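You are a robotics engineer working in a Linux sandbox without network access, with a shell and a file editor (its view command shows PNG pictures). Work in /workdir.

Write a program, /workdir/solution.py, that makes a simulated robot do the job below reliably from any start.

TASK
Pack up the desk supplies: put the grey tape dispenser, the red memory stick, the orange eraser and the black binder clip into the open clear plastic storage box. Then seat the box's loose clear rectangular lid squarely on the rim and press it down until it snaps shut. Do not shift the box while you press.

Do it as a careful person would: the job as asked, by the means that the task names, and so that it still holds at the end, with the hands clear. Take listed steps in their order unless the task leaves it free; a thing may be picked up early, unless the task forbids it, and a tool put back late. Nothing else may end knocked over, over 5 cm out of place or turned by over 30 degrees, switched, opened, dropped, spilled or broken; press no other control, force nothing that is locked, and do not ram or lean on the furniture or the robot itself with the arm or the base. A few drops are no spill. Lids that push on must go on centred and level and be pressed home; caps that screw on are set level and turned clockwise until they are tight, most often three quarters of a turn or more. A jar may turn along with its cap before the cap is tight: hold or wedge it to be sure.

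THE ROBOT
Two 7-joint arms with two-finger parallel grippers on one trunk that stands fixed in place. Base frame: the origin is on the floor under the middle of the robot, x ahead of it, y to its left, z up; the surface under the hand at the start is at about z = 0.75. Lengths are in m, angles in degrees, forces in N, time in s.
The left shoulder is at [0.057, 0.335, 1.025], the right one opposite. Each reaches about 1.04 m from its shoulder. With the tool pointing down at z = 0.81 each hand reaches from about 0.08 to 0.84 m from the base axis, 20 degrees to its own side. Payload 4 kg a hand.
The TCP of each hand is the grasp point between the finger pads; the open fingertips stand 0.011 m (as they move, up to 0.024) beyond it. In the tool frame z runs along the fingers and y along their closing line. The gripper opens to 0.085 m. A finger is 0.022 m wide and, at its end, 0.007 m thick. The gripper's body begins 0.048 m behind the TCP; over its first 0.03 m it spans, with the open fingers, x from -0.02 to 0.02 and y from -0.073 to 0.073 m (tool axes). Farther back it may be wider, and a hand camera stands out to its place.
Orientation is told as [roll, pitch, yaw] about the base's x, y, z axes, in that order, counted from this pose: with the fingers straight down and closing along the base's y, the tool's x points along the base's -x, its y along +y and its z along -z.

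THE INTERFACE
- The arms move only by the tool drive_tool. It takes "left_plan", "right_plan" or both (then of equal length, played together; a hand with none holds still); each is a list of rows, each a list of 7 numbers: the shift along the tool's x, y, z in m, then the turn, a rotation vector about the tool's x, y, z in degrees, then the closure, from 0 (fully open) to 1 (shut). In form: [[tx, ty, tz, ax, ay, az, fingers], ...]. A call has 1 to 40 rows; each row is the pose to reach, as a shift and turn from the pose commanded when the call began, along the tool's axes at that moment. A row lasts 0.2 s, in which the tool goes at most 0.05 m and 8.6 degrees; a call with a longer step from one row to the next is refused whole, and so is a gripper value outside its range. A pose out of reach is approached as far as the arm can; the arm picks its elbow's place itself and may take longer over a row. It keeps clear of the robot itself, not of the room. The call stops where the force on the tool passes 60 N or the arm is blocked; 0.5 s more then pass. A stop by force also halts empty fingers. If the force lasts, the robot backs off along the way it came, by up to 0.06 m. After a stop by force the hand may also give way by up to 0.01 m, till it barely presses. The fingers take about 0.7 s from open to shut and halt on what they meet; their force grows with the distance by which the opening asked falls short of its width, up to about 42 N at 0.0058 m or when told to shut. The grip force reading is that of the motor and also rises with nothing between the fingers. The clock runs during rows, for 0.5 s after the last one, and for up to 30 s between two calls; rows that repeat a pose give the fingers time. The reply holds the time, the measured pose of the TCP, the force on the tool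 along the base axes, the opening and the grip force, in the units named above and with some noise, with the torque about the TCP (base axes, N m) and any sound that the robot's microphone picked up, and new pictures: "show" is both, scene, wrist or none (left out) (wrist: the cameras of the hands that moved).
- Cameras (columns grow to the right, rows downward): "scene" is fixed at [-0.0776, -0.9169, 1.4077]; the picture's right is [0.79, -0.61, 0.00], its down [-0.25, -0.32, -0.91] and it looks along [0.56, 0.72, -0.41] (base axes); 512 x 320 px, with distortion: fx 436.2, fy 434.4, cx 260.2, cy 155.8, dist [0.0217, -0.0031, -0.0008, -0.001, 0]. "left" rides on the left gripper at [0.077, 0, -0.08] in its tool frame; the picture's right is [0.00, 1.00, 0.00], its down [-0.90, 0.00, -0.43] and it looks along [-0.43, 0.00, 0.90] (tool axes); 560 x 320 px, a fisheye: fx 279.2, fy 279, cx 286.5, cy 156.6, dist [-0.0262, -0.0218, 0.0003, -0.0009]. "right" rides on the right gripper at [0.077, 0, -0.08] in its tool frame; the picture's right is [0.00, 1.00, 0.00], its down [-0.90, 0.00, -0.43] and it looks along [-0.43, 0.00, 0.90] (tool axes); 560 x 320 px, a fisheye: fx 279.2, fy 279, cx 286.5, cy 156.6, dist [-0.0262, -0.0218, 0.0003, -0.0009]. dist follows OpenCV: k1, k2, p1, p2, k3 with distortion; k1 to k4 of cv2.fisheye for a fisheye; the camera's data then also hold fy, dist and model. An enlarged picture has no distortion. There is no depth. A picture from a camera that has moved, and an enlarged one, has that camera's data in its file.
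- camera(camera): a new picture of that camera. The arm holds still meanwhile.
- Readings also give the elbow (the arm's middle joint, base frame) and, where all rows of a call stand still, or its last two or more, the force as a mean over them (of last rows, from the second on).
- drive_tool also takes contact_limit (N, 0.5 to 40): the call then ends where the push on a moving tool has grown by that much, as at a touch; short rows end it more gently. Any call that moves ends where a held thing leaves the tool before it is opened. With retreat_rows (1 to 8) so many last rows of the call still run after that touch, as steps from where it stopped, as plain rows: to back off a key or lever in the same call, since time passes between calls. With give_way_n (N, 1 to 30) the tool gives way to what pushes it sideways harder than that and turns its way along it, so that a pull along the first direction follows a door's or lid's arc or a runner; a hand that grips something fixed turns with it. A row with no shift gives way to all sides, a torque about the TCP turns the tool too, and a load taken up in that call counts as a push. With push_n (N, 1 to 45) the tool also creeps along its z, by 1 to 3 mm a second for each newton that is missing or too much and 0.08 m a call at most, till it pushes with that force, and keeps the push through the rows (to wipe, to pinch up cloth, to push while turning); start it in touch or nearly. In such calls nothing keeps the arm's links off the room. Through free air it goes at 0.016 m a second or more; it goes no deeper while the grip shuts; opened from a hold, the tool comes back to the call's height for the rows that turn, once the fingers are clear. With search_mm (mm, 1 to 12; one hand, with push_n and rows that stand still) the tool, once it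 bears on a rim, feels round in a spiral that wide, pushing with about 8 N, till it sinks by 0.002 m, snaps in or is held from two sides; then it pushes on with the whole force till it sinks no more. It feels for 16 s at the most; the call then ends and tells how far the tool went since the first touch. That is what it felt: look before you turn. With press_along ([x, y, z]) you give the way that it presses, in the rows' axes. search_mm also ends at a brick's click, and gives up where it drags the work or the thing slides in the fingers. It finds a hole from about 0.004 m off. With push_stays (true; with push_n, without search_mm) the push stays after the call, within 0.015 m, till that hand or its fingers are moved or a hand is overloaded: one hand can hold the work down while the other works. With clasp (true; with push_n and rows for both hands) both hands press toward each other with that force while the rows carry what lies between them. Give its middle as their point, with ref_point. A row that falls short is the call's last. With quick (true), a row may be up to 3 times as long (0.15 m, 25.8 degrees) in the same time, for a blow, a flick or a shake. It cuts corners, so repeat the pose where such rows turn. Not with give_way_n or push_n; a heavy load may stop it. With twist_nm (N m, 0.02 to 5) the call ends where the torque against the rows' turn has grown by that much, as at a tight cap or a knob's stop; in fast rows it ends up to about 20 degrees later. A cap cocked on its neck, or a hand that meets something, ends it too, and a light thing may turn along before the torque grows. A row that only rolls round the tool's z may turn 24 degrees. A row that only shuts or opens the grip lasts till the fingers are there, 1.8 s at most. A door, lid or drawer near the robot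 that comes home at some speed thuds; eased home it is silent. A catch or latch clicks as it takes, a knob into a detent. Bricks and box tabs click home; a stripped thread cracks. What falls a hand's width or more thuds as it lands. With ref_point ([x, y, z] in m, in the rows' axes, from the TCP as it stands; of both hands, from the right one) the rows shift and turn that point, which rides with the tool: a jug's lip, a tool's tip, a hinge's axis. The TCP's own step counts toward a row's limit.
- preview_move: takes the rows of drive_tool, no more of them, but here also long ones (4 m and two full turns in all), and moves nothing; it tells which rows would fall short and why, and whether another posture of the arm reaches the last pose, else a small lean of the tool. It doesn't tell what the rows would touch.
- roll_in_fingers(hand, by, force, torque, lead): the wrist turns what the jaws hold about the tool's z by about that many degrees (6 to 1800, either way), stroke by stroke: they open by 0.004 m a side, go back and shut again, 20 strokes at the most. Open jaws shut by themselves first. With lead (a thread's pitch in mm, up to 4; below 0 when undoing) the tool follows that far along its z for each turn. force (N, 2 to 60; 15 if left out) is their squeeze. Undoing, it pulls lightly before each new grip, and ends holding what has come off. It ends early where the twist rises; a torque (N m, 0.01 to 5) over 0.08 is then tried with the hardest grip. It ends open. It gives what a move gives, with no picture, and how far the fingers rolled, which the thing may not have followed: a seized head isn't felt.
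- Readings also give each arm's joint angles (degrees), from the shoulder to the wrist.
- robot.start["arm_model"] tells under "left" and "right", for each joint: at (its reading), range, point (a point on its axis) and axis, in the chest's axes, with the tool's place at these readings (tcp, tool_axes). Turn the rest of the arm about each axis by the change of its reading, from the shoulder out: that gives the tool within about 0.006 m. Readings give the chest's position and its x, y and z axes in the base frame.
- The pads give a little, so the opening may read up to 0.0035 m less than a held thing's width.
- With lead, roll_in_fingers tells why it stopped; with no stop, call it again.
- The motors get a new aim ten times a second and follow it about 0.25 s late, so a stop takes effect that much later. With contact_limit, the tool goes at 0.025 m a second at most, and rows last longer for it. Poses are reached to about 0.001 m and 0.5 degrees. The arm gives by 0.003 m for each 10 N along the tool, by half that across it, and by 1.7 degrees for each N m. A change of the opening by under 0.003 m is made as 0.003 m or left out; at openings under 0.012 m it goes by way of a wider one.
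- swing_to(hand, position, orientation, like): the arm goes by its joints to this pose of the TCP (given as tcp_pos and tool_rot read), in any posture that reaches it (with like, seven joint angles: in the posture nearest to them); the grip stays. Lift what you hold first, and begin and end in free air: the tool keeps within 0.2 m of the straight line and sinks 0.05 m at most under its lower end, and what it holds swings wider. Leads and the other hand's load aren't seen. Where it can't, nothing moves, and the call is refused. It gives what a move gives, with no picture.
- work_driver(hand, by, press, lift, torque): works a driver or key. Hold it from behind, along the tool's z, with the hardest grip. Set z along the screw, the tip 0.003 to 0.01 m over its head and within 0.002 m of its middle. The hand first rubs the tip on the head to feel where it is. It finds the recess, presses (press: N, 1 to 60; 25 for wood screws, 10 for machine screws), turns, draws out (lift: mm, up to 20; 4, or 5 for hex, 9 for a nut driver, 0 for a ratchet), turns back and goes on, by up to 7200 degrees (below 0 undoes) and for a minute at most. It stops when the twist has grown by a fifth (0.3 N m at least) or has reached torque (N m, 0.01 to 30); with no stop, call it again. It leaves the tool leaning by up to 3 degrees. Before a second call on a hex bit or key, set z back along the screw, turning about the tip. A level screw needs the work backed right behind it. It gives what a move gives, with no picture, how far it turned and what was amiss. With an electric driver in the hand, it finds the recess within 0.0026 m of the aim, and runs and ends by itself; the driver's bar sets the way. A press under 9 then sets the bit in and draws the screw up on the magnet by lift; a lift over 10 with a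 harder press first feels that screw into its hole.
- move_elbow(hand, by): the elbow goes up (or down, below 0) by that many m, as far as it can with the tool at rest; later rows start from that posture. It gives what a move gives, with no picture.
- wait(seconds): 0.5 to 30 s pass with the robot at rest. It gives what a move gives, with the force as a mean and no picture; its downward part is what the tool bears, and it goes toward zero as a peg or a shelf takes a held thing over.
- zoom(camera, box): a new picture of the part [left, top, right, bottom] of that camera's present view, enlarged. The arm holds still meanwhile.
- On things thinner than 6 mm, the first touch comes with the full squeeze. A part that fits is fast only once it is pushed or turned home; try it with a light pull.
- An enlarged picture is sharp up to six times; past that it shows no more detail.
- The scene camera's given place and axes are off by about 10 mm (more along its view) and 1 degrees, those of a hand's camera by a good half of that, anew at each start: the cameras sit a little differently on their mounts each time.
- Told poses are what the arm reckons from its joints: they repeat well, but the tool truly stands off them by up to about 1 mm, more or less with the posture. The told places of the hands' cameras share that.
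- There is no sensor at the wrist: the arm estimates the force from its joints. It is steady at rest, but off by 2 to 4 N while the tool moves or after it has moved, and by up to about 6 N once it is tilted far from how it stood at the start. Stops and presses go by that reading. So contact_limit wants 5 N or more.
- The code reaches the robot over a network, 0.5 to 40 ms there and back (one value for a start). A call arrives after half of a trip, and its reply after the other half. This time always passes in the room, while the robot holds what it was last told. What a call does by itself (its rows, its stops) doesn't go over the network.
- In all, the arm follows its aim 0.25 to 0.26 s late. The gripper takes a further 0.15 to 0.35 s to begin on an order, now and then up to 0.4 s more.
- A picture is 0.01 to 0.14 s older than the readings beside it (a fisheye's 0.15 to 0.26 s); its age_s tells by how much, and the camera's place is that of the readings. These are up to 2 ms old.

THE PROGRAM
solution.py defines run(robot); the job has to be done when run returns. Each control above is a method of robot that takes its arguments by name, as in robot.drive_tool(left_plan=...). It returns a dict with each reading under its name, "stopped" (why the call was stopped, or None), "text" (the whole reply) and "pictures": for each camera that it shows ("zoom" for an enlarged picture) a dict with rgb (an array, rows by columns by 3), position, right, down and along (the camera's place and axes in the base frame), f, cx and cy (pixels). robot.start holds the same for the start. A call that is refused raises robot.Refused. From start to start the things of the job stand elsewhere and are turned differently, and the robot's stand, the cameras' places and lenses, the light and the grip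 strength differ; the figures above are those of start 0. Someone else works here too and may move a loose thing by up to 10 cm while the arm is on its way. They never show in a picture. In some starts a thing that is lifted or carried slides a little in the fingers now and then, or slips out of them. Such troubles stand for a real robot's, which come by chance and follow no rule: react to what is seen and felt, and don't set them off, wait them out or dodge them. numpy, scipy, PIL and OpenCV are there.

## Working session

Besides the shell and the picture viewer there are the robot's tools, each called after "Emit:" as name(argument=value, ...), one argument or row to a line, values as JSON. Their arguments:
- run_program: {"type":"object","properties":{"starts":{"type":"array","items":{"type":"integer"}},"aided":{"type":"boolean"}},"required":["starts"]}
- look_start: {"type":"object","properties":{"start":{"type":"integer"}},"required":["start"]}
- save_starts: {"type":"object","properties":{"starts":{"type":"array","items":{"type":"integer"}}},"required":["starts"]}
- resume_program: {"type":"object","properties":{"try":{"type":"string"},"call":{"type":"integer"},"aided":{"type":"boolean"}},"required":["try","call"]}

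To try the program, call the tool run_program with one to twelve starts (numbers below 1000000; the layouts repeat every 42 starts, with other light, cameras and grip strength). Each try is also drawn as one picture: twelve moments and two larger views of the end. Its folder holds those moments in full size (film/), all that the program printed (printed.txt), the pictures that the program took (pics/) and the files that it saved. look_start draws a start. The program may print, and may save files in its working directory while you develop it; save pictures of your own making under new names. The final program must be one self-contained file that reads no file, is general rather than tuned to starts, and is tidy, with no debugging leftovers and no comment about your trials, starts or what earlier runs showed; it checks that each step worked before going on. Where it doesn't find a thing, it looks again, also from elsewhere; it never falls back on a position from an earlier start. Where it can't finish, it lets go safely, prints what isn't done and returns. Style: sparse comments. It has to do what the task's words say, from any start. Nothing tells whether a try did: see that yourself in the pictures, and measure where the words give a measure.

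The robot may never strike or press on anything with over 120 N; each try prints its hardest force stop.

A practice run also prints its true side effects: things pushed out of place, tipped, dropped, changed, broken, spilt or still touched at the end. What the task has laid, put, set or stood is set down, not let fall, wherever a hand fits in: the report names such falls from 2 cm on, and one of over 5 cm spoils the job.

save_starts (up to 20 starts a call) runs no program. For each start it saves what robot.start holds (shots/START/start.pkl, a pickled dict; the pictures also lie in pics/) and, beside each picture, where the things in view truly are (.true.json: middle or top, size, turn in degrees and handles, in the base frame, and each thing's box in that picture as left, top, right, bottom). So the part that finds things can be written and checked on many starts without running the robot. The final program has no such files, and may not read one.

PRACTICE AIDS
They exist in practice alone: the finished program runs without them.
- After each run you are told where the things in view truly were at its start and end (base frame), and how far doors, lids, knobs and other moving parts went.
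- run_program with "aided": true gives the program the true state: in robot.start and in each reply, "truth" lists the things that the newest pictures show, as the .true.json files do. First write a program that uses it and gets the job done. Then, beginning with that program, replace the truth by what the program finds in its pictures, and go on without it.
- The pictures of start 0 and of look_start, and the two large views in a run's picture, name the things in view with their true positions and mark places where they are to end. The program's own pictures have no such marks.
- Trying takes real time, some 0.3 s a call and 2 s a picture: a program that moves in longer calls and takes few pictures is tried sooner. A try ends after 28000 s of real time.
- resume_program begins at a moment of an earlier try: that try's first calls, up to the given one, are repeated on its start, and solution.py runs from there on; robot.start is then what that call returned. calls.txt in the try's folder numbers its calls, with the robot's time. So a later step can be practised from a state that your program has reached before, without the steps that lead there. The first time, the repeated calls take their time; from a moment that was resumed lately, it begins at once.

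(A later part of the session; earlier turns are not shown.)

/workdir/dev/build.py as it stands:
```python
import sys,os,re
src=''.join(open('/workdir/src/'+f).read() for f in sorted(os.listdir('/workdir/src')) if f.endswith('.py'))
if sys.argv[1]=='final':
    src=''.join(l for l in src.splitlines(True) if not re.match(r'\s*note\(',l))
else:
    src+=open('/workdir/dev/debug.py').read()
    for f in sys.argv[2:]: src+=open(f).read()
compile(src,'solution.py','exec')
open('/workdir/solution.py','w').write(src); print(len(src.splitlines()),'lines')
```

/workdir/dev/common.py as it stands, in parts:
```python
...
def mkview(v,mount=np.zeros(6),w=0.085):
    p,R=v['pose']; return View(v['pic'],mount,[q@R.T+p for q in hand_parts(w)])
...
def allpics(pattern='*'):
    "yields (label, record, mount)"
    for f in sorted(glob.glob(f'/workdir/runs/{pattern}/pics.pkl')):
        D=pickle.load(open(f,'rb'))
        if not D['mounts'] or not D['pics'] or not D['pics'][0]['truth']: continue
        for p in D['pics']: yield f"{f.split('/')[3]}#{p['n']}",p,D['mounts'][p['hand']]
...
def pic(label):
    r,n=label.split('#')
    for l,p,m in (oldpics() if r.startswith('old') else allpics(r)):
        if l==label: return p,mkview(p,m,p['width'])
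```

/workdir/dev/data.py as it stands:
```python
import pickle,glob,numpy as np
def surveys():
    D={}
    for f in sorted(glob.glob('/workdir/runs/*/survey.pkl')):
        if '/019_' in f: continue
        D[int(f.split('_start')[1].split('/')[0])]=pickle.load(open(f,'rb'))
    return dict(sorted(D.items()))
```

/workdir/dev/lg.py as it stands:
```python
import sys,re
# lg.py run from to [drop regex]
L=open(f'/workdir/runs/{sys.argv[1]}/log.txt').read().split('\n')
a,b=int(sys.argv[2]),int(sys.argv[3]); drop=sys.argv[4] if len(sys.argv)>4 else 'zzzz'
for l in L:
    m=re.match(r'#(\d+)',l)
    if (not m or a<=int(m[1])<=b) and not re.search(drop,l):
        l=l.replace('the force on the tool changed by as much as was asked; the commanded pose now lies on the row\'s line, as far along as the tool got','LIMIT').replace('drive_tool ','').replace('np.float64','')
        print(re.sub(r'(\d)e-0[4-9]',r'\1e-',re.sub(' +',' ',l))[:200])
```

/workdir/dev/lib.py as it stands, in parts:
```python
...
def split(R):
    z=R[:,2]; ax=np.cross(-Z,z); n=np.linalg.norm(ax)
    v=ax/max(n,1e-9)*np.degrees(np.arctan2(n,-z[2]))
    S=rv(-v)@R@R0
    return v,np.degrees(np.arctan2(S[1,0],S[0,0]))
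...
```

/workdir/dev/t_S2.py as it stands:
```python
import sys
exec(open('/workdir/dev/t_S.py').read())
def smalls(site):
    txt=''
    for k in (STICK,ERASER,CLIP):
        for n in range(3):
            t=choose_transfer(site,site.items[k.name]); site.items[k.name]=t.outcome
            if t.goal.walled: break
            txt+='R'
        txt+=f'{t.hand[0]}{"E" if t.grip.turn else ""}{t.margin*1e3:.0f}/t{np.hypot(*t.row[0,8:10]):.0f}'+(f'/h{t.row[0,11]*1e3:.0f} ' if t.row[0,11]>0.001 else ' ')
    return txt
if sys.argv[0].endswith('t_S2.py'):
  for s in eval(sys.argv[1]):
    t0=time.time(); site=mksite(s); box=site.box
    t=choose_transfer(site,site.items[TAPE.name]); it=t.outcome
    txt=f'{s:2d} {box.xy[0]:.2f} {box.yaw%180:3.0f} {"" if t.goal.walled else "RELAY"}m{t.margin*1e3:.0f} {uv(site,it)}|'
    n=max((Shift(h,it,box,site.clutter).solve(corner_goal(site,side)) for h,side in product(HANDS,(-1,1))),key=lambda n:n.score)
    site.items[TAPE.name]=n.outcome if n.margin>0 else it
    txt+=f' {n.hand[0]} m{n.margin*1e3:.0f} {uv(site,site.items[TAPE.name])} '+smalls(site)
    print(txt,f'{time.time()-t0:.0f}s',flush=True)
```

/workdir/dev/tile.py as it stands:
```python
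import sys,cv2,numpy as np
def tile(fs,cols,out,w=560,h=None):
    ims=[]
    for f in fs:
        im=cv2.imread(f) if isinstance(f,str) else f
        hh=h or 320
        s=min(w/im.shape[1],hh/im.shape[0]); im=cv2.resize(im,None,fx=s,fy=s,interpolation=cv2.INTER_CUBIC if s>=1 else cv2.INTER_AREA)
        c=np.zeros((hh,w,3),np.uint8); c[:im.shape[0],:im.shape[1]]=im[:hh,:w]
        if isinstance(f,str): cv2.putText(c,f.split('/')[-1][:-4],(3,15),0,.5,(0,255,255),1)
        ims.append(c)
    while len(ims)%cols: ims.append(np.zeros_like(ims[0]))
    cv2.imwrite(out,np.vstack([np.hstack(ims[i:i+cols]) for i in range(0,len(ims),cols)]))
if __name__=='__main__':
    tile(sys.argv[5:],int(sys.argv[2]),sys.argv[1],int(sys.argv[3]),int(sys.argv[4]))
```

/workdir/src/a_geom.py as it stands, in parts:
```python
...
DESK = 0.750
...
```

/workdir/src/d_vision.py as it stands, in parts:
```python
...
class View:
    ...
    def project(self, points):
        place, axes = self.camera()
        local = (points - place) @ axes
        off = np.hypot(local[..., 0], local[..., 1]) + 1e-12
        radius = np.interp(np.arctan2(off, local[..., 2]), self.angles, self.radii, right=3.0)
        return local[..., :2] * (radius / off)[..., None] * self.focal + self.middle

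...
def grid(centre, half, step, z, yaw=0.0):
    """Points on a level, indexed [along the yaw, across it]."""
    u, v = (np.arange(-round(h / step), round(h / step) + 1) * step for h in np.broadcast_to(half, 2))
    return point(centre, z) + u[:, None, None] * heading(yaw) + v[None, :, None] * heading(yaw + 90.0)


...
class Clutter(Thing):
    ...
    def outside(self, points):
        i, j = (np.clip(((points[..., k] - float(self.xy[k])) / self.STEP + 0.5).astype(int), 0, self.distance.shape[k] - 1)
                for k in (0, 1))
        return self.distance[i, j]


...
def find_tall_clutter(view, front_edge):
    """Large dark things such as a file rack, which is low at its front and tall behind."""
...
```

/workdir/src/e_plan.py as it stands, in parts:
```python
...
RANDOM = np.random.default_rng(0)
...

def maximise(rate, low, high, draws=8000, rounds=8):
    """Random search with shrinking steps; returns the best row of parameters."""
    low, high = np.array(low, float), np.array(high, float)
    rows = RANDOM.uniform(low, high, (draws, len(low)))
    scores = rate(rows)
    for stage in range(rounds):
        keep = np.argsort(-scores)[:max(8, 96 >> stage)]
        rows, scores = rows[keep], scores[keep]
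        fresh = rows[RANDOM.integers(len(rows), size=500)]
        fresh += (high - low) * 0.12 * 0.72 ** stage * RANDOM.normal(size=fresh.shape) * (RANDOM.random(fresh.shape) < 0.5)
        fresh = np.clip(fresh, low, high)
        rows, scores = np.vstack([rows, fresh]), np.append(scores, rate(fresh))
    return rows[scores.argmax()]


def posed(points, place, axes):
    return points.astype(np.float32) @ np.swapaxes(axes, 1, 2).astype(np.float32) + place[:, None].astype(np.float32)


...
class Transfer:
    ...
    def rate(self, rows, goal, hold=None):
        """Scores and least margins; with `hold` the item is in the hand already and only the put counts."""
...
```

```bash
cd /workdir; cat > /tmp/ed.py <<'EOF'
s=open('src/e_plan.py').read()
i,j=s.index('def maximise('),s.index('def posed(')
s=s[:i]+'''def maximise(rate, low, high):
    """Climbs from many random rows of parameters at once, with ever fewer climbers and shorter steps."""
    low, high = np.array(low, float), np.array(high, float)
    rows = RANDOM.uniform(low, high, (8000, len(low)))
    scores = rate(rows)
    for stage, count in enumerate((128, 128, 96, 64, 48, 32, 24, 16, 12, 8, 4, 2, 1)):
        shape = count, 900 // count, len(low)
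        steps = (high - low) * 0.12 * 0.83 ** stage * RANDOM.normal(size=shape) * (RANDOM.random(shape) < 0.4)
        steps[:, 0] = 0
        trials = np.clip(rows[np.argsort(-scores)[:count], None] + steps, low, high)
        rated = rate(trials.reshape(-1, len(low))).reshape(count, -1)
        rows, scores = trials[np.arange(count), rated.argmax(1)], rated.max(1)
    return rows[0]


'''+s[j:]
open('src/e_plan.py','w').write(s)
EOF
python /tmp/ed.py; export OMP_NUM_THREADS=1; (python dev/t_S2.py 'range(0,15)' > /tmp/l1 &  python dev/t_S2.py 'range(15,30)' > /tmp/l2; wait); cat /tmp/l1 /tmp/l2
```

```text
 0 0.77  76 m6 [22.  2.]| r m4 [ 25. -37.] r9/t26 r8/t3 l8/t28  11s
 1 0.76   5 m6 [-25.   1.]| r m4 [-25. -37.] l6/t23 r9/t20 r6/t28  10s
 2 0.84  53 m4 [-25.  -8.]| r m4 [-21.  38.] l5/t20 r6/t22 Rl7/t35  14s
 3 0.77 103 m4 [-24. -11.]| l m4 [-26.  37.] l10/t29 r6/t10 r8/t29  9s
 4 0.79  41 m6 [-23.   1.]| r m4 [-25.  37.] r10/t14 r8/t14 l7/t26  11s
 5 0.72 148 m6 [24.  0.]| r m4 [25. 38.] l12/t30 rE14/t11 l7/t28  13s
 6 0.76 144 m5 [18. -6.]| l m4 [24. 38.] l9/t29 r7/t3 l8/t19  9s
 7 0.73 157 m6 [-25.  -0.]| r m4 [-25. -38.] l10/t26 r8/t10 l7/t30/h2  9s
 8 0.83  86 m4 [-27. -18.]| r m-88 [-27. -18.] Rr5/t32 rE9/t28 r3/t21  12s
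 9 0.83  24 m6 [17.  1.]| r m4 [ 25. -37.] r11/t31 r7/t23 l7/t32  10s
10 0.82 178 m6 [-23.  -1.]| r m4 [-23. -38.] r7/t20 Rr8/t12 Rr6/t30  24s
11 0.79  15 m6 [18.  3.]| r m4 [26. 37.] r12/t26 r7/t12 l6/t36  11s
12 0.76  27 m6 [-24.  -1.]| r m4 [-21.  38.] l8/t33 r8/t7 l10/t22  9s
13 0.75  93 m5 [-24.  -5.]| l m4 [-26.  37.] l11/t21 r7/t7 l8/t26  12s
14 0.77 178 m6 [-18.  -0.]| r m4 [-25. -37.] r8/t16 r7/t11 r5/t18  10s
15 0.84  68 m4 [24. 13.]| r m4 [ 26. -36.] Rr10/t23 rE12/t16 Rr6/t30  16s
16 0.65  87 m6 [-25.   1.]| r m4 [-26.  37.] l10/t23 rE12/t2 r6/t22  11s
17 0.57 171 m6 [-24.   0.]| r m4 [-24. -38.] l12/t27 r8/t1 l10/t23  12s
18 0.74 155 m6 [25. -0.]| r m4 [23. 38.] l6/t15 r10/t21 r10/t29  12s
19 0.80 130 m4 [ 29. -17.]| l m4 [24. 37.] l8/t37 rE12/t6 l6/t31  10s
20 0.75   2 m6 [-22.   0.]| r m4 [-23. -38.] l10/t21 l8/t10 l10/t21  11s
21 0.59 177 m6 [-24.   0.]| r m4 [-26. -37.] l12/t21 r8/t4 l10/t25  10s
22 0.79   6 m6 [22. -1.]| r m4 [24. 37.] r12/t28 r8/t23 l4/t27  9s
23 0.67  69 m6 [-25.   1.]| r m4 [-24.  38.] l9/t23 r8/t5 r10/t5  10s
24 0.78 172 m6 [22. -1.]| r m4 [23. 38.] l6/t16 r12/t24 l5/t33  11s
25 0.78 158 m6 [-25.   2.]| r m4 [-24. -38.] Rr10/t28 rE12/t5 l5/t28  14s
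26 0.73  91 m5 [-25.  -6.]| r m4 [-23.  38.] l6/t2 r7/t8 l9/t28  8s
27 0.81 102 m4 [-27. -19.]| l m4 [-23.  38.] l7/t22 r6/t8 l5/t24  6s
28 0.71  22 m6 [25. -0.]| r m4 [ 25. -38.] r11/t23 r8/t0 r10/t22  11s
29 0.79   5 m6 [24.  1.]| r m4 [23. 38.] r10/t25 r8/t17 l6/t21  12s
```

```bash
cd /workdir; python dev/build.py dev
```

```text
1584 lines
```

Emit:
run_program(
  starts=[2,4,5,6,7,9,10,11],
  aided=true,
)

```text
start 2: the program ran to its end; ended at 485 s after 211 calls; force stops 0; side effects: none; picture: runs/035_start2/film.png
truly, at the start (base frame, m): tape dispenser middle [0.628, -0.258, 0.786], turned 171.0 degrees; storage box middle [0.839, -0.005, 0.801], turned 53.0 degrees; memory stick middle [0.61, 0.209, 0.755], turned 132.0 degrees; eraser middle [0.639, 0.012, 0.756], turned 41.0 degrees; binder clip middle [0.692, 0.224, 0.758], turned -100.0 degrees
truly, at the end (base frame, m): tape dispenser middle [0.793, -0.002, 0.79], turned -128.0 degrees; storage box middle [0.836, -0.001, 0.801], turned 53.0 degrees; memory stick middle [0.911, 0.038, 0.759], turned -174.0 degrees; eraser middle [0.865, -0.02, 0.76], turned -40.0 degrees; binder clip middle [0.845, -0.057, 0.762], turned 54.0 degrees
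truly, parts that move: stapler arm turns from -22 (shut) to 0 (open) degrees: -22 at the start, -22 to -22 on the way, -22 at the end; clip box lid turns from 0 (shut) to 150 (open) degrees: -0 at the start, -0 to -0 on the way, -0 at the end; clear report folder cover flap turns from 0 (shut) to 180 (open) degrees: -0 at the start, -0 to -0 on the way, -0 at the end
The box is packed and shut.
calls 211 pics 43 cpu 21

start 4: the program ran to its end; ended at 394 s after 176 calls; force stops 0; side effects: none; picture: runs/035_start4/film.png
truly, at the start (base frame, m): tape dispenser middle [0.686, -0.383, 0.786], turned -35.0 degrees; storage box middle [0.79, -0.05, 0.801], turned 41.0 degrees; memory stick middle [0.618, 0.122, 0.755], turned 2.0 degrees; eraser middle [0.556, -0.078, 0.756], turned 114.0 degrees; binder clip middle [0.595, 0.231, 0.758], turned 125.0 degrees
truly, at the end (base frame, m): tape dispenser middle [0.751, -0.035, 0.79], turned 43.0 degrees; storage box middle [0.789, -0.051, 0.801], turned 41.0 degrees; memory stick middle [0.867, -0.015, 0.759], turned -48.0 degrees; eraser middle [0.825, -0.061, 0.76], turned 131.0 degrees; binder clip middle [0.785, -0.101, 0.762], turned 43.0 degrees
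truly, parts that move: stapler arm turns from -22 (shut) to 0 (open) degrees: -22 at the start, -22 to -22 on the way, -22 at the end; clip box lid turns from 0 (shut) to 150 (open) degrees: -0 at the start, -0 to -0 on the way, -0 at the end; clear report folder cover flap turns from 0 (shut) to 180 (open) degrees: -0 at the start, -0 to -0 on the way, -0 at the end; left cable flap turns from 0 (shut) to 100 (open) degrees: -0 at the start, -0 to -0 on the way, -0 at the end
The box is packed and shut.
calls 176 pics 43 cpu 22

start 5: the program ran to its end; ended at 429 s after 196 calls; force stops 0; side effects: none; picture: runs/035_start5/film.png
truly, at the start (base frame, m): tape dispenser middle [0.699, -0.257, 0.786], turned 128.0 degrees; storage box middle [0.721, -0.039, 0.801], turned 148.0 degrees; memory stick middle [0.576, 0.313, 0.755], turned 50.0 degrees; eraser middle [0.529, 0.002, 0.756], turned 63.0 degrees; binder clip middle [0.64, 0.13, 0.758], turned -137.0 degrees
truly, at the end (base frame, m): tape dispenser middle [0.681, -0.057, 0.79], turned 148.0 degrees; storage box middle [0.722, -0.039, 0.801], turned 148.0 degrees; memory stick middle [0.795, -0.056, 0.759], turned -119.0 degrees; eraser middle [0.723, -0.003, 0.76], turned -35.0 degrees; binder clip middle [0.78, -0.036, 0.766], turned -30.0 degrees
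truly, parts that move: stapler arm turns from -22 (shut) to 0 (open) degrees: -22 at the start, -22 to -22 on the way, -22 at the end; clip box lid turns from 0 (shut) to 150 (open) degrees: -0 at the start, -0 to -0 on the way, -0 at the end; clear report folder cover flap turns from 0 (shut) to 180 (open) degrees: -0 at the start, -0 to -0 on the way, -0 at the end; left cable flap turns from 0 (shut) to 100 (open) degrees: -0 at the start, -0 to -0 on the way, -0 at the end
The box is packed and shut.
calls 196 pics 51 cpu 24

start 6: the program ran to its end; ended at 530 s after 252 calls; force stops 0; side effects: none; picture: runs/035_start6/film.png
truly, at the start (base frame, m): tape dispenser middle [0.64, -0.411, 0.786], turned -169.0 degrees; storage box middle [0.757, -0.032, 0.801], turned 144.0 degrees; memory stick middle [0.511, 0.344, 0.755], turned 20.0 degrees; eraser middle [0.58, -0.21, 0.756], turned 157.0 degrees; binder clip middle [0.567, 0.488, 0.758], turned 109.0 degrees
truly, at the end (base frame, m): tape dispenser middle [0.717, -0.048, 0.79], turned 145.0 degrees; storage box middle [0.757, -0.033, 0.801], turned 144.0 degrees; memory stick middle [0.765, -0.001, 0.759], turned 55.0 degrees; eraser middle [0.84, -0.055, 0.76], turned -112.0 degrees; binder clip middle [0.819, -0.033, 0.766], turned 148.0 degrees; clear report folder cover flap middle [0.643, -0.626, 0.754], turned to -0.0 degrees (shut 0.0, open 180.0); report folder middle [0.643, -0.627, 0.753], turned 90.0 degrees
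truly, parts that move: clear report folder cover flap turns from 0 (shut) to 180 (open) degrees: -0 at the start, -0 to -0 on the way, -0 at the end; stapler arm turns from -22 (shut) to 0 (open) degrees: -22 at the start, -22 to -22 on the way, -22 at the end; clip box lid turns from 0 (shut) to 150 (open) degrees: -0 at the start, -0 to -0 on the way, -0 at the end; display book cover flap turns from 0 (shut) to 180 (open) degrees: -0 at the start, -0 to -0 on the way, -0 at the end; left cable flap turns from 0 (shut) to 100 (open) degrees: -0 at the start, -0 to -0 on the way, -0 at the end
The box is packed and shut.
calls 252 pics 58 cpu 24

start 7: the program ran to its end; ended at 490 s after 218 calls; force stops 0; side effects: none; picture: runs/035_start7/film.png
truly, at the start (base frame, m): tape dispenser middle [0.569, -0.347, 0.786], turned 122.0 degrees; storage box middle [0.73, -0.109, 0.801], turned -23.0 degrees; memory stick middle [0.605, 0.283, 0.755], turned -27.0 degrees; eraser middle [0.7, -0.399, 0.756], turned -84.0 degrees; binder clip middle [0.712, 0.061, 0.758], turned 2.0 degrees
truly, at the end (base frame, m): tape dispenser middle [0.695, -0.133, 0.79], turned -25.0 degrees; storage box middle [0.731, -0.108, 0.801], turned -23.0 degrees; memory stick middle [0.81, -0.109, 0.759], turned 44.0 degrees; eraser middle [0.746, -0.08, 0.76], turned -113.0 degrees; binder clip middle [0.797, -0.11, 0.773], turned 135.0 degrees
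truly, parts that move: stapler arm turns from -22 (shut) to 0 (open) degrees: -22 at the start, -22 to -22 on the way, -22 at the end; clip box lid turns from 0 (shut) to 150 (open) degrees: -0 at the start, -0 to -0 on the way, -0 at the end; clear report folder cover flap turns from 0 (shut) to 180 (open) degrees: -0 at the start, -0 to -0 on the way, -0 at the end; left cable flap turns from 0 (shut) to 100 (open) degrees: -0 at the start, -0 to -0 on the way, -0 at the end
The box is packed and shut.
calls 218 pics 46 cpu 21

start 9: the program ran to its end; ended at 529 s after 234 calls; force stops 0; side effects: none; picture: runs/035_start9/film.png
truly, at the start (base frame, m): tape dispenser middle [0.691, -0.446, 0.786], turned 31.0 degrees; storage box middle [0.83, -0.099, 0.801], turned -156.0 degrees; memory stick middle [0.594, 0.182, 0.755], turned -155.0 degrees; eraser middle [0.632, -0.113, 0.756], turned 123.0 degrees; binder clip middle [0.738, 0.314, 0.758], turned -144.0 degrees
truly, at the end (base frame, m): tape dispenser middle [0.796, -0.073, 0.79], turned 26.0 degrees; storage box middle [0.83, -0.098, 0.801], turned -156.0 degrees; memory stick middle [0.902, -0.096, 0.759], turned 132.0 degrees; eraser middle [0.84, -0.127, 0.76], turned 116.0 degrees; binder clip middle [0.888, -0.106, 0.77], turned 28.0 degrees
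truly, parts that move: stapler arm turns from -22 (shut) to 0 (open) degrees: -22 at the start, -22 to -22 on the way, -22 at the end; clip box lid turns from 0 (shut) to 150 (open) degrees: -0 at the start, -0 to -0 on the way, -0 at the end; clear report folder cover flap turns from 0 (shut) to 180 (open) degrees: -0 at the start, -0 to -0 on the way, -0 at the end; display book cover flap turns from 0 (shut) to 180 (open) degrees: -0 at the start, -0 to -0 on the way, -0 at the end; left cable flap turns from 0 (shut) to 100 (open) degrees: -0 at the start, -0 to -0 on the way, -0 at the end
The box is packed and shut.
calls 234 pics 49 cpu 25

start 10: the program ran to its end; ended at 648 s after 288 calls; force stops 0; side effects: none; picture: runs/035_start10/film.png
truly, at the start (base frame, m): tape dispenser middle [0.601, -0.413, 0.786], turned -111.0 degrees; storage box middle [0.82, -0.133, 0.801], turned -2.0 degrees; memory stick middle [0.581, 0.094, 0.755], turned -101.0 degrees; eraser middle [0.798, -0.257, 0.756], turned 178.0 degrees; binder clip middle [0.661, 0.361, 0.758], turned 94.0 degrees
truly, at the end (base frame, m): tape dispenser middle [0.801, -0.156, 0.79], turned -3.0 degrees; storage box middle [0.823, -0.119, 0.801], turned -2.0 degrees; memory stick middle [0.904, -0.099, 0.759], turned -86.0 degrees; eraser middle [0.868, -0.094, 0.76], turned -99.0 degrees; binder clip middle [0.822, -0.085, 0.762], turned 29.0 degrees
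truly, parts that move: stapler arm turns from -22 (shut) to 0 (open) degrees: -22 at the start, -22 to -22 on the way, -22 at the end; clip box lid turns from 0 (shut) to 150 (open) degrees: -0 at the start, -0 to -0 on the way, -0 at the end; clear report folder cover flap turns from 0 (shut) to 180 (open) degrees: -0 at the start, -0 to -0 on the way, -0 at the end; display book cover flap turns from 0 (shut) to 180 (open) degrees: -0 at the start, -0 to -0 on the way, -0 at the end; left cable flap turns from 0 (shut) to 100 (open) degrees: -0 at the start, -0 to -0 on the way, -0 at the end
The box is packed and shut.
calls 288 pics 62 cpu 40

start 11: the program ran to its end; ended at 386 s after 171 calls; force stops 0; side effects: none; picture: runs/035_start11/film.png
truly, at the start (base frame, m): tape dispenser middle [0.698, -0.345, 0.786], turned 20.0 degrees; storage box middle [0.793, -0.102, 0.801], turned -165.0 degrees; memory stick middle [0.533, 0.178, 0.755], turned -106.0 degrees; eraser middle [0.492, -0.152, 0.756], turned -103.0 degrees; binder clip middle [0.695, 0.333, 0.758], turned -138.0 degrees
truly, at the end (base frame, m): tape dispenser middle [0.784, -0.143, 0.79], turned 13.0 degrees; storage box middle [0.794, -0.102, 0.801], turned -165.0 degrees; memory stick middle [0.861, -0.057, 0.759], turned -81.0 degrees; eraser middle [0.782, -0.074, 0.76], turned 103.0 degrees; binder clip middle [0.834, -0.055, 0.762], turned -159.0 degrees
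truly, parts that move: stapler arm turns from -22 (shut) to 0 (open) degrees: -22 at the start, -22 to -22 on the way, -22 at the end; clip box lid turns from 0 (shut) to 150 (open) degrees: -0 at the start, -0 to -0 on the way, -0 at the end; clear report folder cover flap turns from 0 (shut) to 180 (open) degrees: -0 at the start, -0 to -0 on the way, -0 at the end; left cable flap turns from 0 (shut) to 100 (open) degrees: -0 at the start, -0 to -0 on the way, -0 at the end
The box is packed and shut.
calls 171 pics 40 cpu 20
```

```bash
cd /workdir; cat > dev/odd.py <<'EOF'
import sys,re,glob
# anomalies in the logs of a run
for f in sorted(glob.glob(f'/workdir/runs/{sys.argv[1]}*/log.txt'),key=lambda f:int(f.split('start')[1].split('/')[0])):
    L=open(f).read().split('\n'); print('==',f.split('/')[3]); out=[]
    for l in L:
        l=l.replace('the force on the tool changed by as much as was asked; the commanded pose now lies on the row\'s line, as far along as the tool got','LIMIT').replace('drive_tool ','').replace('np.float64','')
        l=re.sub(r'(\d)e-0[4-9]',r'\1e-',re.sub(' +',' ',l)); w=l.split(); 
        if len(w)<3: continue
        keep=False
        if w[2]=='SAYS': keep=not ('LIMIT' in l and any('pressed' in x or 'touch' in x for x in L if x.startswith(w[0]+' '))) and 'heard: snap' not in l; l=re.sub(r' \[[-\d ]+\]\)',')',l)
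        elif w[2]=='gripped': keep=abs(float(w[3])-float(w[4]))>0.002
        elif w[2]=='put': keep=abs(float(w[3]))>0.004
        elif w[2]=='close': keep='<' not in l or float(w[-1])>0.5
        elif w[2] in('aside','WRIST','Traceback'): keep=w[2]!='aside'
        elif w[2]=='plan': keep=float(re.search(r'(left|right) \d+ (\S+) (\S+)',l)[3])<0.003; l=l.split('[')[0]
        elif w[2]=='square': keep=True
        elif w[2]=='survey': keep=w[3]=='0'
        elif w[2]=='outline': keep=float(w[-1])<0.6
        elif w[2]=='pre-grasp': keep='<' not in l
        elif w[2]=='pressed': keep=float(w[3])>10
        if not l.startswith('#'): keep=True
        if keep: out.append(l[:int(sys.argv[2]) if len(sys.argv)>2 else 170])
    print('\n'.join(out))
    lid=[l for l in L if 'TRUE box lid' in l]; print('  last lid:',lid[-1][-60:] if lid else None)
EOF
python dev/odd.py 035
```

```text
== 035_start2
#96 t198 plan binder clip left 0 -0.0111 0.0007 
#189 t429 square up [5.27 1.67 0.766 4.07] [1.4 0.212 0]
#206 t472 square up [-0.534 -0.934 -0.934 -0.634] [0 0 0]
#208 t479 pressed 20 [-0.000154 -0.000683 -0.000934] [1 -1.2 4.1] True
  last lid:  TRUE box lid [0.837, 0.0, 0.851] -127 tilt 0 [0.846, 0.856]
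== 035_start4
#82 t174 gripped 0.0000 0.0220 <eraser 0.556,-0.079,114 err 22.5,-48.8,0.4>
#173 t388 pressed 20 [0.00074 -7.18e- 0.000637] [-0.9 -2.1 3.8] True
  last lid: UE box lid [0.789, -0.052, 0.851] -139 tilt 0 [0.846, 0.856]
== 035_start5
#39 t69 survey 0
#47 t85 close look tape dispenser <tape d 0.697,-0.256,127 err -1.7,0.6,-1.0> 0.5005
#58 t111 put 0.0070 0.0580 [-1.6 -0.9 2.6] <tape d 0.699,-0.027,149 err -0.8,-0.7,-0.2>
#193 t424 pressed 20 [-0.000753 0.000826 -0.00132] [-1.3 -0.2 1.4] True
  last lid: RUE box lid [0.721, -0.039, 0.851] -32 tilt 0 [0.846, 0.856]
== 035_start6
#27 t53 survey 0
#134 t274 put 0.0053 0.0318 [3.5 -0.4 4.4] <binder 0.811,-0.034,-124 err -7.1,0.4,3.0>
#228 t483 square up [5.81 6.01 5.91 5.81] [0 0 0]
#249 t525 pressed 20 [-0.000205 0.000878 0.000213] [-3.1 -2.3 5.9] True
  last lid: RUE box lid [0.757, -0.033, 0.851] -36 tilt 0 [0.846, 0.856]
== 035_start7
#63 t141 gripped 0.0000 0.0190 <memory 0.606,0.284,-27 err 36.0,91.6,-22.2>
#98 t213 SAYS stopped in row 13 (right hand): LIMIT (r [0.744 -0.0773 0.785] [1.6 1.3 2.5])
#115 t253 put 0.0062 0.0320 [2.4 0.9 6.2] <binder 0.793,-0.109,-133 err -2.4,0.1,5.0>
#196 t437 square up [5.68 5.78 3.08 2.88] [-1.31 -0.534 0]
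#213 t478 square up [0.0796 -0.0204 -0.12 -0.0204] [0 0 0]
#215 t484 pressed 20 [0.000442 2.62e- -2.04e-] [-2.1 -2 2.6] True
  last lid: TRUE box lid [0.73, -0.108, 0.851] -23 tilt 0 [0.846, 0.856]
== 035_start9
#38 t79 put 0.0057 0.0580 [1.5 -0.5 0.7] <tape d 0.815,-0.107,24 err 2.1,0.0,0.2>
#71 t149 put 0.0041 0.0188 [-0.7 -1.8 4.3] <memory 0.905,-0.094,146 err 311.4,-277.1,-58.8>
#106 t227 put 0.0059 0.0220 [-1.4 -0.8 5] <eraser 0.837,-0.129,115 err -2.3,-1.4,-1.0>
#141 t315 close look binder clip
#145 t320 close look binder clip
#149 t326 close look binder clip
#212 t478 square up [3.71 6.01 6.31 3.41] [-1.33 0.494 0]
#229 t517 square up [0.408 0.308 0.408 0.308] [0 0 0]
#231 t523 pressed 20 [0.000101 0.000422 0.000408] [0.3 -1.6 2.4] True
  last lid: UE box lid [0.829, -0.098, 0.851] -156 tilt 0 [0.846, 0.856]
== 035_start10
#33 t67 SAYS stopped in row 11 (right hand): LIMIT (r [0.601 -0.417 0.823] [0.2 0.6 2.7])
#91 t188 SAYS stopped in row 12 (right hand): LIMIT (r [0.796 -0.265 0.807] [0.2 0.6 -0.2])
#98 t206 SAYS stopped in row 13 (right hand): LIMIT (r [0.796 -0.266 0.805] [-1.7 2.4 -1])
#105 t224 SAYS stopped in row 12 (right hand): LIMIT (r [0.796 -0.264 0.804] [-0.1 0.3 -0.3])
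#113 t245 gripped 0.0000 0.0620 <eraser 0.798,-0.257,179 err -34.9,-4.2,-1.5>
#119 t255 plan eraser right 0 -0.0496 -0.0083 
#123 t272 SAYS stopped in row 13 (right hand): LIMIT (r [0.812 -0.256 0.788] [-1.3 1.3 -0.8])
#127 t277 plan eraser right 0 -0.0484 -0.0080 
#144 t312 plan eraser right 0 -0.0263 -0.0031 
#285 t643 pressed 20 [0.000687 0.000696 0.000408] [0.8 -0.9 2.1] True
  last lid: RUE box lid [0.821, -0.119, 0.851] 178 tilt 0 [0.846, 0.856]
== 035_start11
#168 t381 pressed 20 [-4.18e- 0.000598 0.000137] [-1.6 1.6 2] True
  last lid: UE box lid [0.793, -0.103, 0.851] -165 tilt 0 [0.846, 0.856]
```

View /workdir/runs/035_start10/film.png

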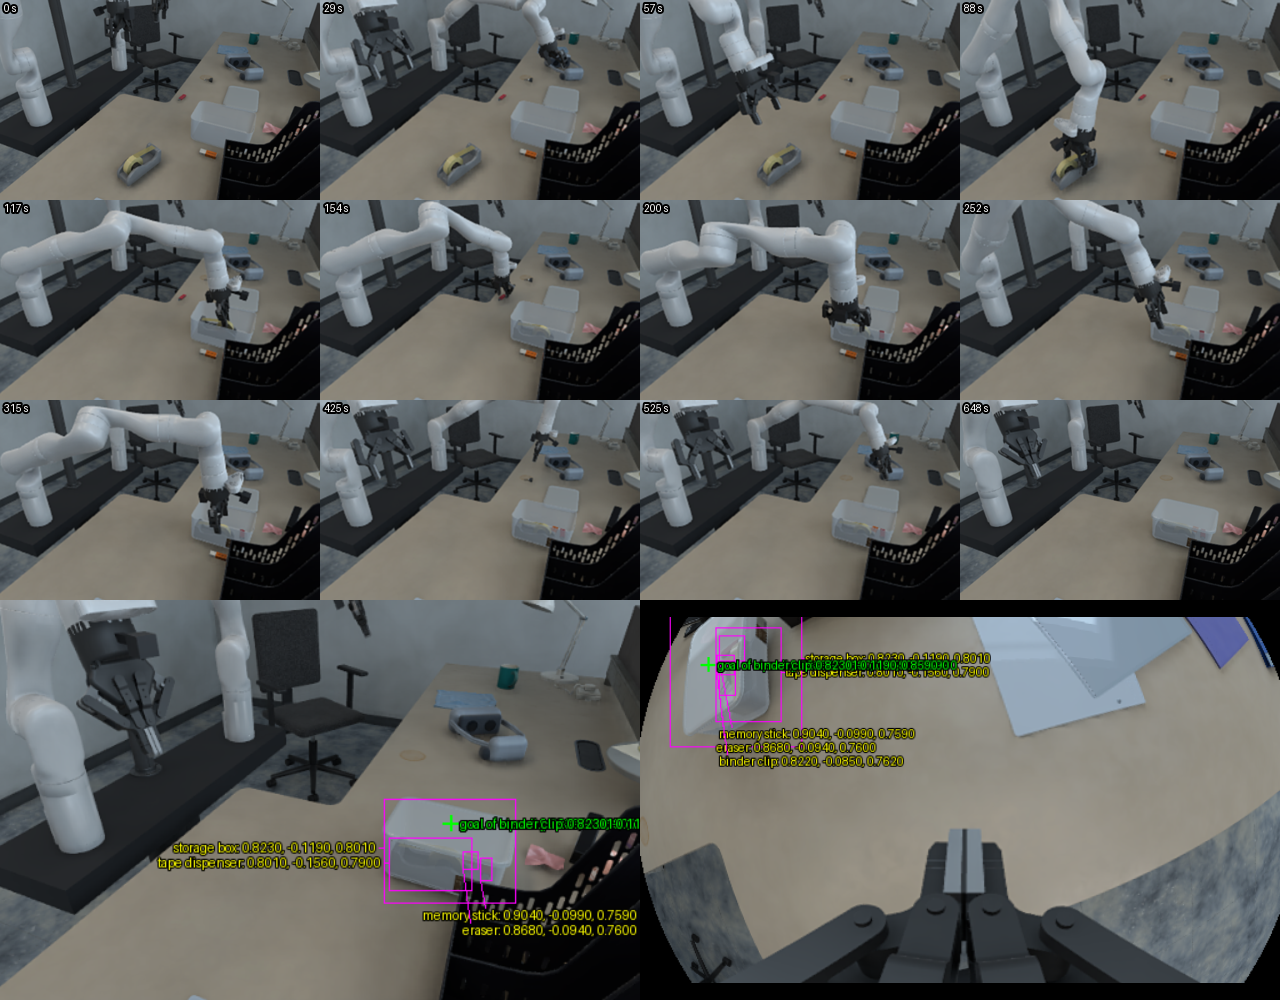

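```bash
cd /workdir; python dev/lg.py 035_start10 27 172 'moved|pre-grasp|eased|hidden|WRIST|follow' | cut -c1-200; python dev/lg.py 035_start6 205 240 'LIMIT|pressed 5|clasp ' | cut -c1-170
```

```text
#27 t52 calibrated right <storag 0.820,-0.133,-2 err 0.5,-0.3,0.4> 0.8184 [0.298 1.95 2.9 -0.727 0.188 -0.281]
#27 t52 survey 1 <tape d 0.601,-0.412,-111 err 0.5,0.9,0.0>
#27 t52 survey 1 <memory 0.581,0.093,-101 err -0.0,-0.6,-0.0>
#27 t52 survey 1 <eraser 0.798,-0.256,175 err -0.2,0.5,-2.9>
#27 t52 survey 2 <binder 0.658,0.360,-176 err -3.1,-0.6,-0.3>
#27 t52 front edge 0.5320
#29 t57 close look tape dispenser <tape d 0.602,-0.413,-111 err 1.0,0.2,0.0> 0.1097
#29 t57 plan tape dispenser right 0 0.0140 0.0063 [0.96 11.1 0.15 0 0.73 -0.11 0.01 180 0.94 -1.85 0.23 -0.01]
#33 t62 TRUE tape dispenser [0.532, -0.457, 0.786] -110 tilt 0 [0.75, 0.822]
#33 t67 SAYS stopped in row 11 (right hand): LIMIT (r [0.601 -0.417 0.823] [0.2 0.6 2.7] [-35 50 -35 83 20 52 67])
#37 t73 close look tape dispenser <tape d 0.533,-0.456,-112 err 0.6,1.5,-2.0> 0.4408
#39 t75 close look tape dispenser <tape d 0.533,-0.457,-110 err 1.2,-0.3,0.0> 0.0898
#39 t75 plan tape dispenser right 0 0.0140 0.0059 [0.36 17.4 0.04 0 0.14 -0.08 0.01 0.66 0.83 -0.05 0.35 -0.02]
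#44 t89 gripped 0.0581 0.0580 <tape d 0.533,-0.457,-110 err 1.2,-0.3,0.0>
#45 t89 TRUE tape dispenser [0.534, -0.454, 0.913] -110 tilt 0 [0.876, 0.949]
#46 t91 TRUE tape dispenser [0.79, -0.131, 0.914] -1.0000 tilt 1 [0.878, 0.951]
#48 t95 TRUE tape dispenser [0.805, -0.131, 0.791] -1.0000 tilt 1 [0.754, 0.828]
#48 t101 put 0.0010 0.0581 [0 0.6 -6.1] <tape d 0.803,-0.131,-1 err -2.3,-0.3,0.0>
#52 t106 close look tape dispenser <tape d 0.805,-0.130,-1 err -0.3,0.6,0.0> 0.2286
#52 t106 room <tape d 0.805,-0.130,-1 err -0.3,0.6,0.0> 0.0025 0.0371 right 0.0041 [0.25 16.8 1.65 0.03 0.89 -0.11 -0.24 -0.28 1.32 -4 0.12 -0.01]
#56 t118 gripped 0.0192 0.0190 <tape d 0.805,-0.130,-1 err -0.3,-0.4,0.0>
#57 t118 TRUE tape dispenser [0.806, -0.13, 0.793] -1.0000 tilt 1 [0.755, 0.83]
#58 t119 TRUE tape dispenser [0.795, -0.169, 0.802] -2 tilt 5 [0.759, 0.845]
#59 t121 TRUE tape dispenser [0.795, -0.17, 0.797] -2 tilt 5 [0.754, 0.839]
#60 t122 TRUE tape dispenser [0.798, -0.171, 0.79] -3 tilt 0 [0.754, 0.826]
#63 t127 close look tape dispenser <tape d 0.798,-0.172,-3 err -0.3,-0.6,0.0> 0.2379
#65 t129 close look tape dispenser <tape d 0.797,-0.170,-3 err -1.3,1.2,0.0> 0.2533
#65 t129 room <tape d 0.797,-0.170,-3 err -1.3,1.2,0.0> 0.0372 0.0378 right 0.0039 [0.06 19.9 -7.38 0.03 0.26 -0.11 -0.25 -0.14 2.06 -3.25 0.08 -0.02]
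#68 t137 close look memory stick <memory 0.581,0.094,-101 err -0.2,0.5,-0.3> 0.0487
#68 t137 plan memory stick right 0 0.0136 0.0111 [0.58 17.2 3.86 -0.01 0.69 0.33 0.16 -86.9 -7.04 -28 0.16 -0.01]
#74 t155 gripped 0.0192 0.0190 <memory 0.581,0.094,-101 err 1.8,0.5,-0.3>
#76 t156 TRUE memory stick [0.58, 0.065, 0.882] -102 tilt 0 [0.876, 0.887]
#77 t158 TRUE memory stick [0.887, -0.115, 0.89] -90 tilt 33 [0.876, 0.904]
#79 t161 TRUE memory stick [0.897, -0.112, 0.768] -90 tilt 33 [0.754, 0.781]
#79 t166 put 0.0006 0.0192 [0.5 -0.8 0.8] <memory 0.896,-0.110,-90 err -0.7,1.5,-0.5>
#80 t166 TRUE memory stick [0.9, -0.112, 0.759] -86 tilt 0 [0.754, 0.765]
#83 t173 close look memory stick <memory 0.902,-0.112,-86 err 1.5,0.4,0.3> 0.0582
#85 t174 outline right <storag 0.820,-0.134,-2 err 0.6,0.4,0.3> 0.8962
#87 t176 close look eraser <eraser 0.798,-0.257,177 err 0.0,-0.1,-0.9> 0.0921
#87 t176 plan eraser right 90 0.0079 0.0120 [0.85 15.9 -5.5 0 0.71 -0.06 0.24 176 0.54 -9.31 0.3 -0.01]
#91 t188 SAYS stopped in row 12 (right hand): LIMIT (r [0.796 -0.265 0.807] [0.2 0.6 -0.2] [-13 77 -58 32 42 75 76])
#95 t194 close look eraser <eraser 0.798,-0.257,178 err -0.2,0.0,-0.3> 0.0931
#95 t194 plan eraser right 90 0.0078 0.0120 [0.62 17.4 -5.34 0 0.82 0.02 0.25 172 -1.07 -9.48 0.98 -0.01]
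#98 t206 SAYS stopped in row 13 (right hand): LIMIT (r [0.796 -0.266 0.805] [-1.7 2.4 -1] [-14 78 -59 32 42 75 77])
#102 t212 close look eraser <eraser 0.798,-0.257,177 err 0.2,-0.2,-0.6> 0.0862
#102 t212 plan eraser right 90 0.0083 0.0120 [0.91 20.1 -5.71 0 0.56 -0.08 0.25 177 0.81 -5.65 1 -0.01]
#105 t224 SAYS stopped in row 12 (right hand): LIMIT (r [0.796 -0.264 0.804] [-0.1 0.3 -0.3] [-15 78 -61 33 41 73 78])
#109 t230 close look eraser <eraser 0.798,-0.257,179 err 0.1,-0.2,0.5> 0.0744
#109 t230 plan eraser right 90 0.0077 0.0120 [1 16.6 -6.46 0 0.39 -0.07 0.25 -180 -0 -7.94 0.92 -0.01]
#113 t243 TRUE eraser [0.833, -0.253, 0.756] -180 tilt 0 [0.75, 0.762]
#113 t245 gripped 0.0000 0.0620 <eraser 0.798,-0.257,179 err -34.9,-4.2,-1.5>
#117 t252 close look eraser <eraser 0.833,-0.253,178 err 0.4,0.0,-1.8> 0.0391
#119 t255 close look eraser <eraser 0.832,-0.253,180 err -0.8,0.1,-0.5> 0.0832
#119 t255 plan eraser right 0 -0.0496 -0.0083 [0.84 10.2 8 0.01 0.4 0.04 0.23 -86.8 0.37 -17.8 0.61 -0]
#119 t255 aside right -0.0488 -0.0081 [0.576 -0.0541] onward right 0.0150 0.0077
#123 t266 TRUE tape dispenser [0.799, -0.163, 0.79] -4 tilt 0 [0.754, 0.826]
#123 t266 TRUE storage box [0.82, -0.126, 0.801] -2 tilt 0 [0.75, 0.852]
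#123 t266 TRUE memory stick [0.902, -0.106, 0.759] -87 tilt 0 [0.754, 0.765]
#123 t272 SAYS stopped in row 13 (right hand): LIMIT (r [0.812 -0.256 0.788] [-1.3 1.3 -0.8] [-6 76 -42 30 35 72 -13])
#127 t277 close look eraser <eraser 0.833,-0.253,180 err -0.3,0.2,-0.2> 0.0967
#127 t277 plan eraser right 0 -0.0484 -0.0080 [0.91 8.54 8 0.01 0.98 -0.04 0.22 -93.5 -1.43 -12.2 0.55 -0.03]
#131 t289 gripped 0.0224 0.0220 <eraser 0.833,-0.253,180 err -0.3,0.2,0.8>
#133 t290 TRUE eraser [0.814, -0.27, 0.882] 179 tilt 1 [0.876, 0.888]
#134 t292 TRUE eraser [0.798, -0.107, 0.884] -97 tilt 21 [0.875, 0.894]
#137 t296 TRUE eraser [0.815, -0.27, 0.882] 179 tilt 0 [0.876, 0.887]
#138 t299 TRUE eraser [0.834, -0.253, 0.756] 179 tilt 0 [0.75, 0.762]
#138 t305 put 0.0012 0.0224 [-1.1 1.1 0.2] <eraser 0.812,-0.100,-95 err -21.6,153.1,85.8>
#142 t310 outline right <storag 0.821,-0.125,-2 err 0.9,-0.4,-0.3> 0.8962
#144 t312 close look eraser <eraser 0.833,-0.252,177 err -0.7,1.4,-2.1> 0.0523
#144 t312 plan eraser right 0 -0.0263 -0.0031 [0.79 13.2 8 0 0.06 0.19 0.21 -96 -3.01 -18.8 0.57 -0.02]
#147 t317 TRUE tape dispenser [0.799, -0.158, 0.79] -3 tilt 0 [0.754, 0.826]
#147 t317 TRUE storage box [0.821, -0.121, 0.801] -2 tilt 0 [0.75, 0.852]
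#147 t317 TRUE memory stick [0.902, -0.102, 0.759] -86 tilt 0 [0.754, 0.765]
#148 t322 TRUE memory stick [0.902, -0.099, 0.759] -86 tilt 0 [0.754, 0.765]
#148 t322 TRUE eraser [0.834, -0.251, 0.756] 176 tilt 0 [0.75, 0.762]
#148 t324 gripped 0.0224 0.0220 <eraser 0.833,-0.252,177 err -0.7,-0.6,0.9>
#150 t325 TRUE eraser [0.832, -0.251, 0.883] 176 tilt 0 [0.877, 0.888]
#151 t327 TRUE eraser [0.839, -0.107, 0.886] -99 tilt 27 [0.876, 0.896]
#153 t330 TRUE eraser [0.866, -0.094, 0.764] -99 tilt 27 [0.754, 0.775]
#153 t336 put 0.0013 0.0224 [-0.9 -0.1 -0.6] <eraser 0.865,-0.095,-98 err -0.7,-1.4,0.6>
#154 t336 TRUE eraser [0.866, -0.094, 0.76] -99 tilt 0 [0.754, 0.766]
#157 t342 close look eraser <eraser 0.867,-0.095,-99 err 1.1,-0.7,0.3> 0.0574
#160 t348 close look binder clip <binder 0.659,0.362,-177 err -2.3,1.5,-1.0> 0.1775
#160 t348 plan binder clip left 0 0.0039 0.0067 [0.88 -6.02 -7.07 -0.02 0.14 0.06 0.2 72.6 -15.1 -27.8 0.45 0]
#165 t360 gripped 0.0332 0.0320 <binder 0.659,0.362,-177 err -2.3,0.5,-1.0>
#167 t361 TRUE binder clip [0.663, 0.364, 0.886] 94 tilt 0 [0.877, 0.894]
#168 t363 TRUE binder clip [0.804, -0.081, 0.897] -15 tilt 38 [0.878, 0.916]
#171 t368 TRUE binder clip [0.662, 0.365, 0.884] 94 tilt 0 [0.875, 0.893]
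#172 t372 TRUE binder clip [0.661, 0.362, 0.759] 94 tilt 0 [0.751, 0.768]
#172 t377 put 0.0007 0.0327 [0.6 0 2.2] <binder 0.836,-0.089,70 err 175.1,-451.2,-114.4>

#206 t431 TRUE box lid [0.599, 0.229, 0.884] -59 tilt 0 [0.878, 0.89]
#207 t434 TRUE box lid [0.758, -0.031, 0.883] -33 tilt 1 [0.875, 0.891]
#208 t440 TRUE box lid [0.758, -0.031, 0.86] -34 tilt 1 [0.852, 0.868]
#209 t441 TRUE box lid [0.758, -0.031, 0.857] -33 tilt 0 [0.852, 0.862]
#210 t443 TRUE box lid [0.756, -0.033, 0.857] -34 tilt 0 [0.852, 0.862]
#215 t455 SAYS stopped in row 8 (right hand): LIMIT (r [0.758 -0.0332 0.888] [-0.9 -1.7 3.9] [6 60 -45 56 49 55 -24])
#218 t461 SAYS stopped in row 7 (right hand): LIMIT (r [0.697 0.0105 0.888] [-0.4 -1 5.2] [11 55 -42 66 49 50 -35])
#221 t468 SAYS stopped in row 7 (right hand): LIMIT (r [0.728 -0.0733 0.889] [-1.1 -1.2 5.8] [1 54 -43 68 46 49 -25])
#224 t475 SAYS stopped in row 8 (right hand): LIMIT (r [0.819 -0.077 0.888] [-2.3 0.1 3.2] [6 66 -43 40 43 60 -10])
#227 t482 SAYS stopped in row 8 (right hand): LIMIT (r [0.787 0.0077 0.888] [0.4 0.5 4.2] [14 65 -40 39 42 60 -17])
#228 t483 square up [5.81 6.01 5.91 5.81] [0 0 0]
#231 t486 outline right <lid 0.759,-0.032,146 err 2.1,0.3,0.0> 0.7364
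#237 t501 TRUE box lid [0.758, -0.03, 0.891] -34 tilt 0 [0.886, 0.897]
#239 t503 TRUE box lid [0.757, -0.031, 0.868] -35 tilt 0 [0.863, 0.874]
#240 t504 TRUE box lid [0.757, -0.031, 0.857] -35 tilt 0 [0.852, 0.862]
```

```bash
cd /workdir; cat > /tmp/t.py <<'EOF'
exec(open('/workdir/dev/common.py').read())
P=[(l,p,m) for l,p,m in allpics('035_start10')]
print([(p['n'],p['hand']) for l,p,m in P[:16]])
ims=[]
def top(v,z,c=(0.85,-0.3),h=0.16):
    lv=grid(c,h,0.001,z); px=v.project(lv).astype(np.float32)
    return lv,cv2.remap(np.asarray(v.picture['rgb'])[...,::-1].copy(),px,None,cv2.INTER_LINEAR)
l,p,m=[x for x in P if x[1]['hand']=='right'][1]; v=mkview(p,m)
cl=find_tall_clutter(v,0.532)
for lab in (l,'035_start10#87'):
    p,v=pic(lab)
    for z in (DESK,0.852):
        lv,im=top(v,z); im=(255*(im/255.)**0.6).astype(np.uint8)
        im[abs(cl[0].outside(lv))<=0.004]//=2; im[abs(cl[0].outside(lv))<=0.004,2]=255
        ims.append(np.ascontiguousarray(im[::-1,::-1]))
tile(ims,4,'/workdir/viz/p.png',321,321)
EOF
python /tmp/t.py
```

```text
[(4, 'left'), (6, 'left'), (8, 'left'), (10, 'left'), (12, 'left'), (14, 'left'), (17, 'right'), (19, 'right'), (21, 'right'), (23, 'right'), (25, 'right'), (27, 'right'), (29, 'right'), (31, 'right'), (37, 'right'), (39, 'right')]
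```

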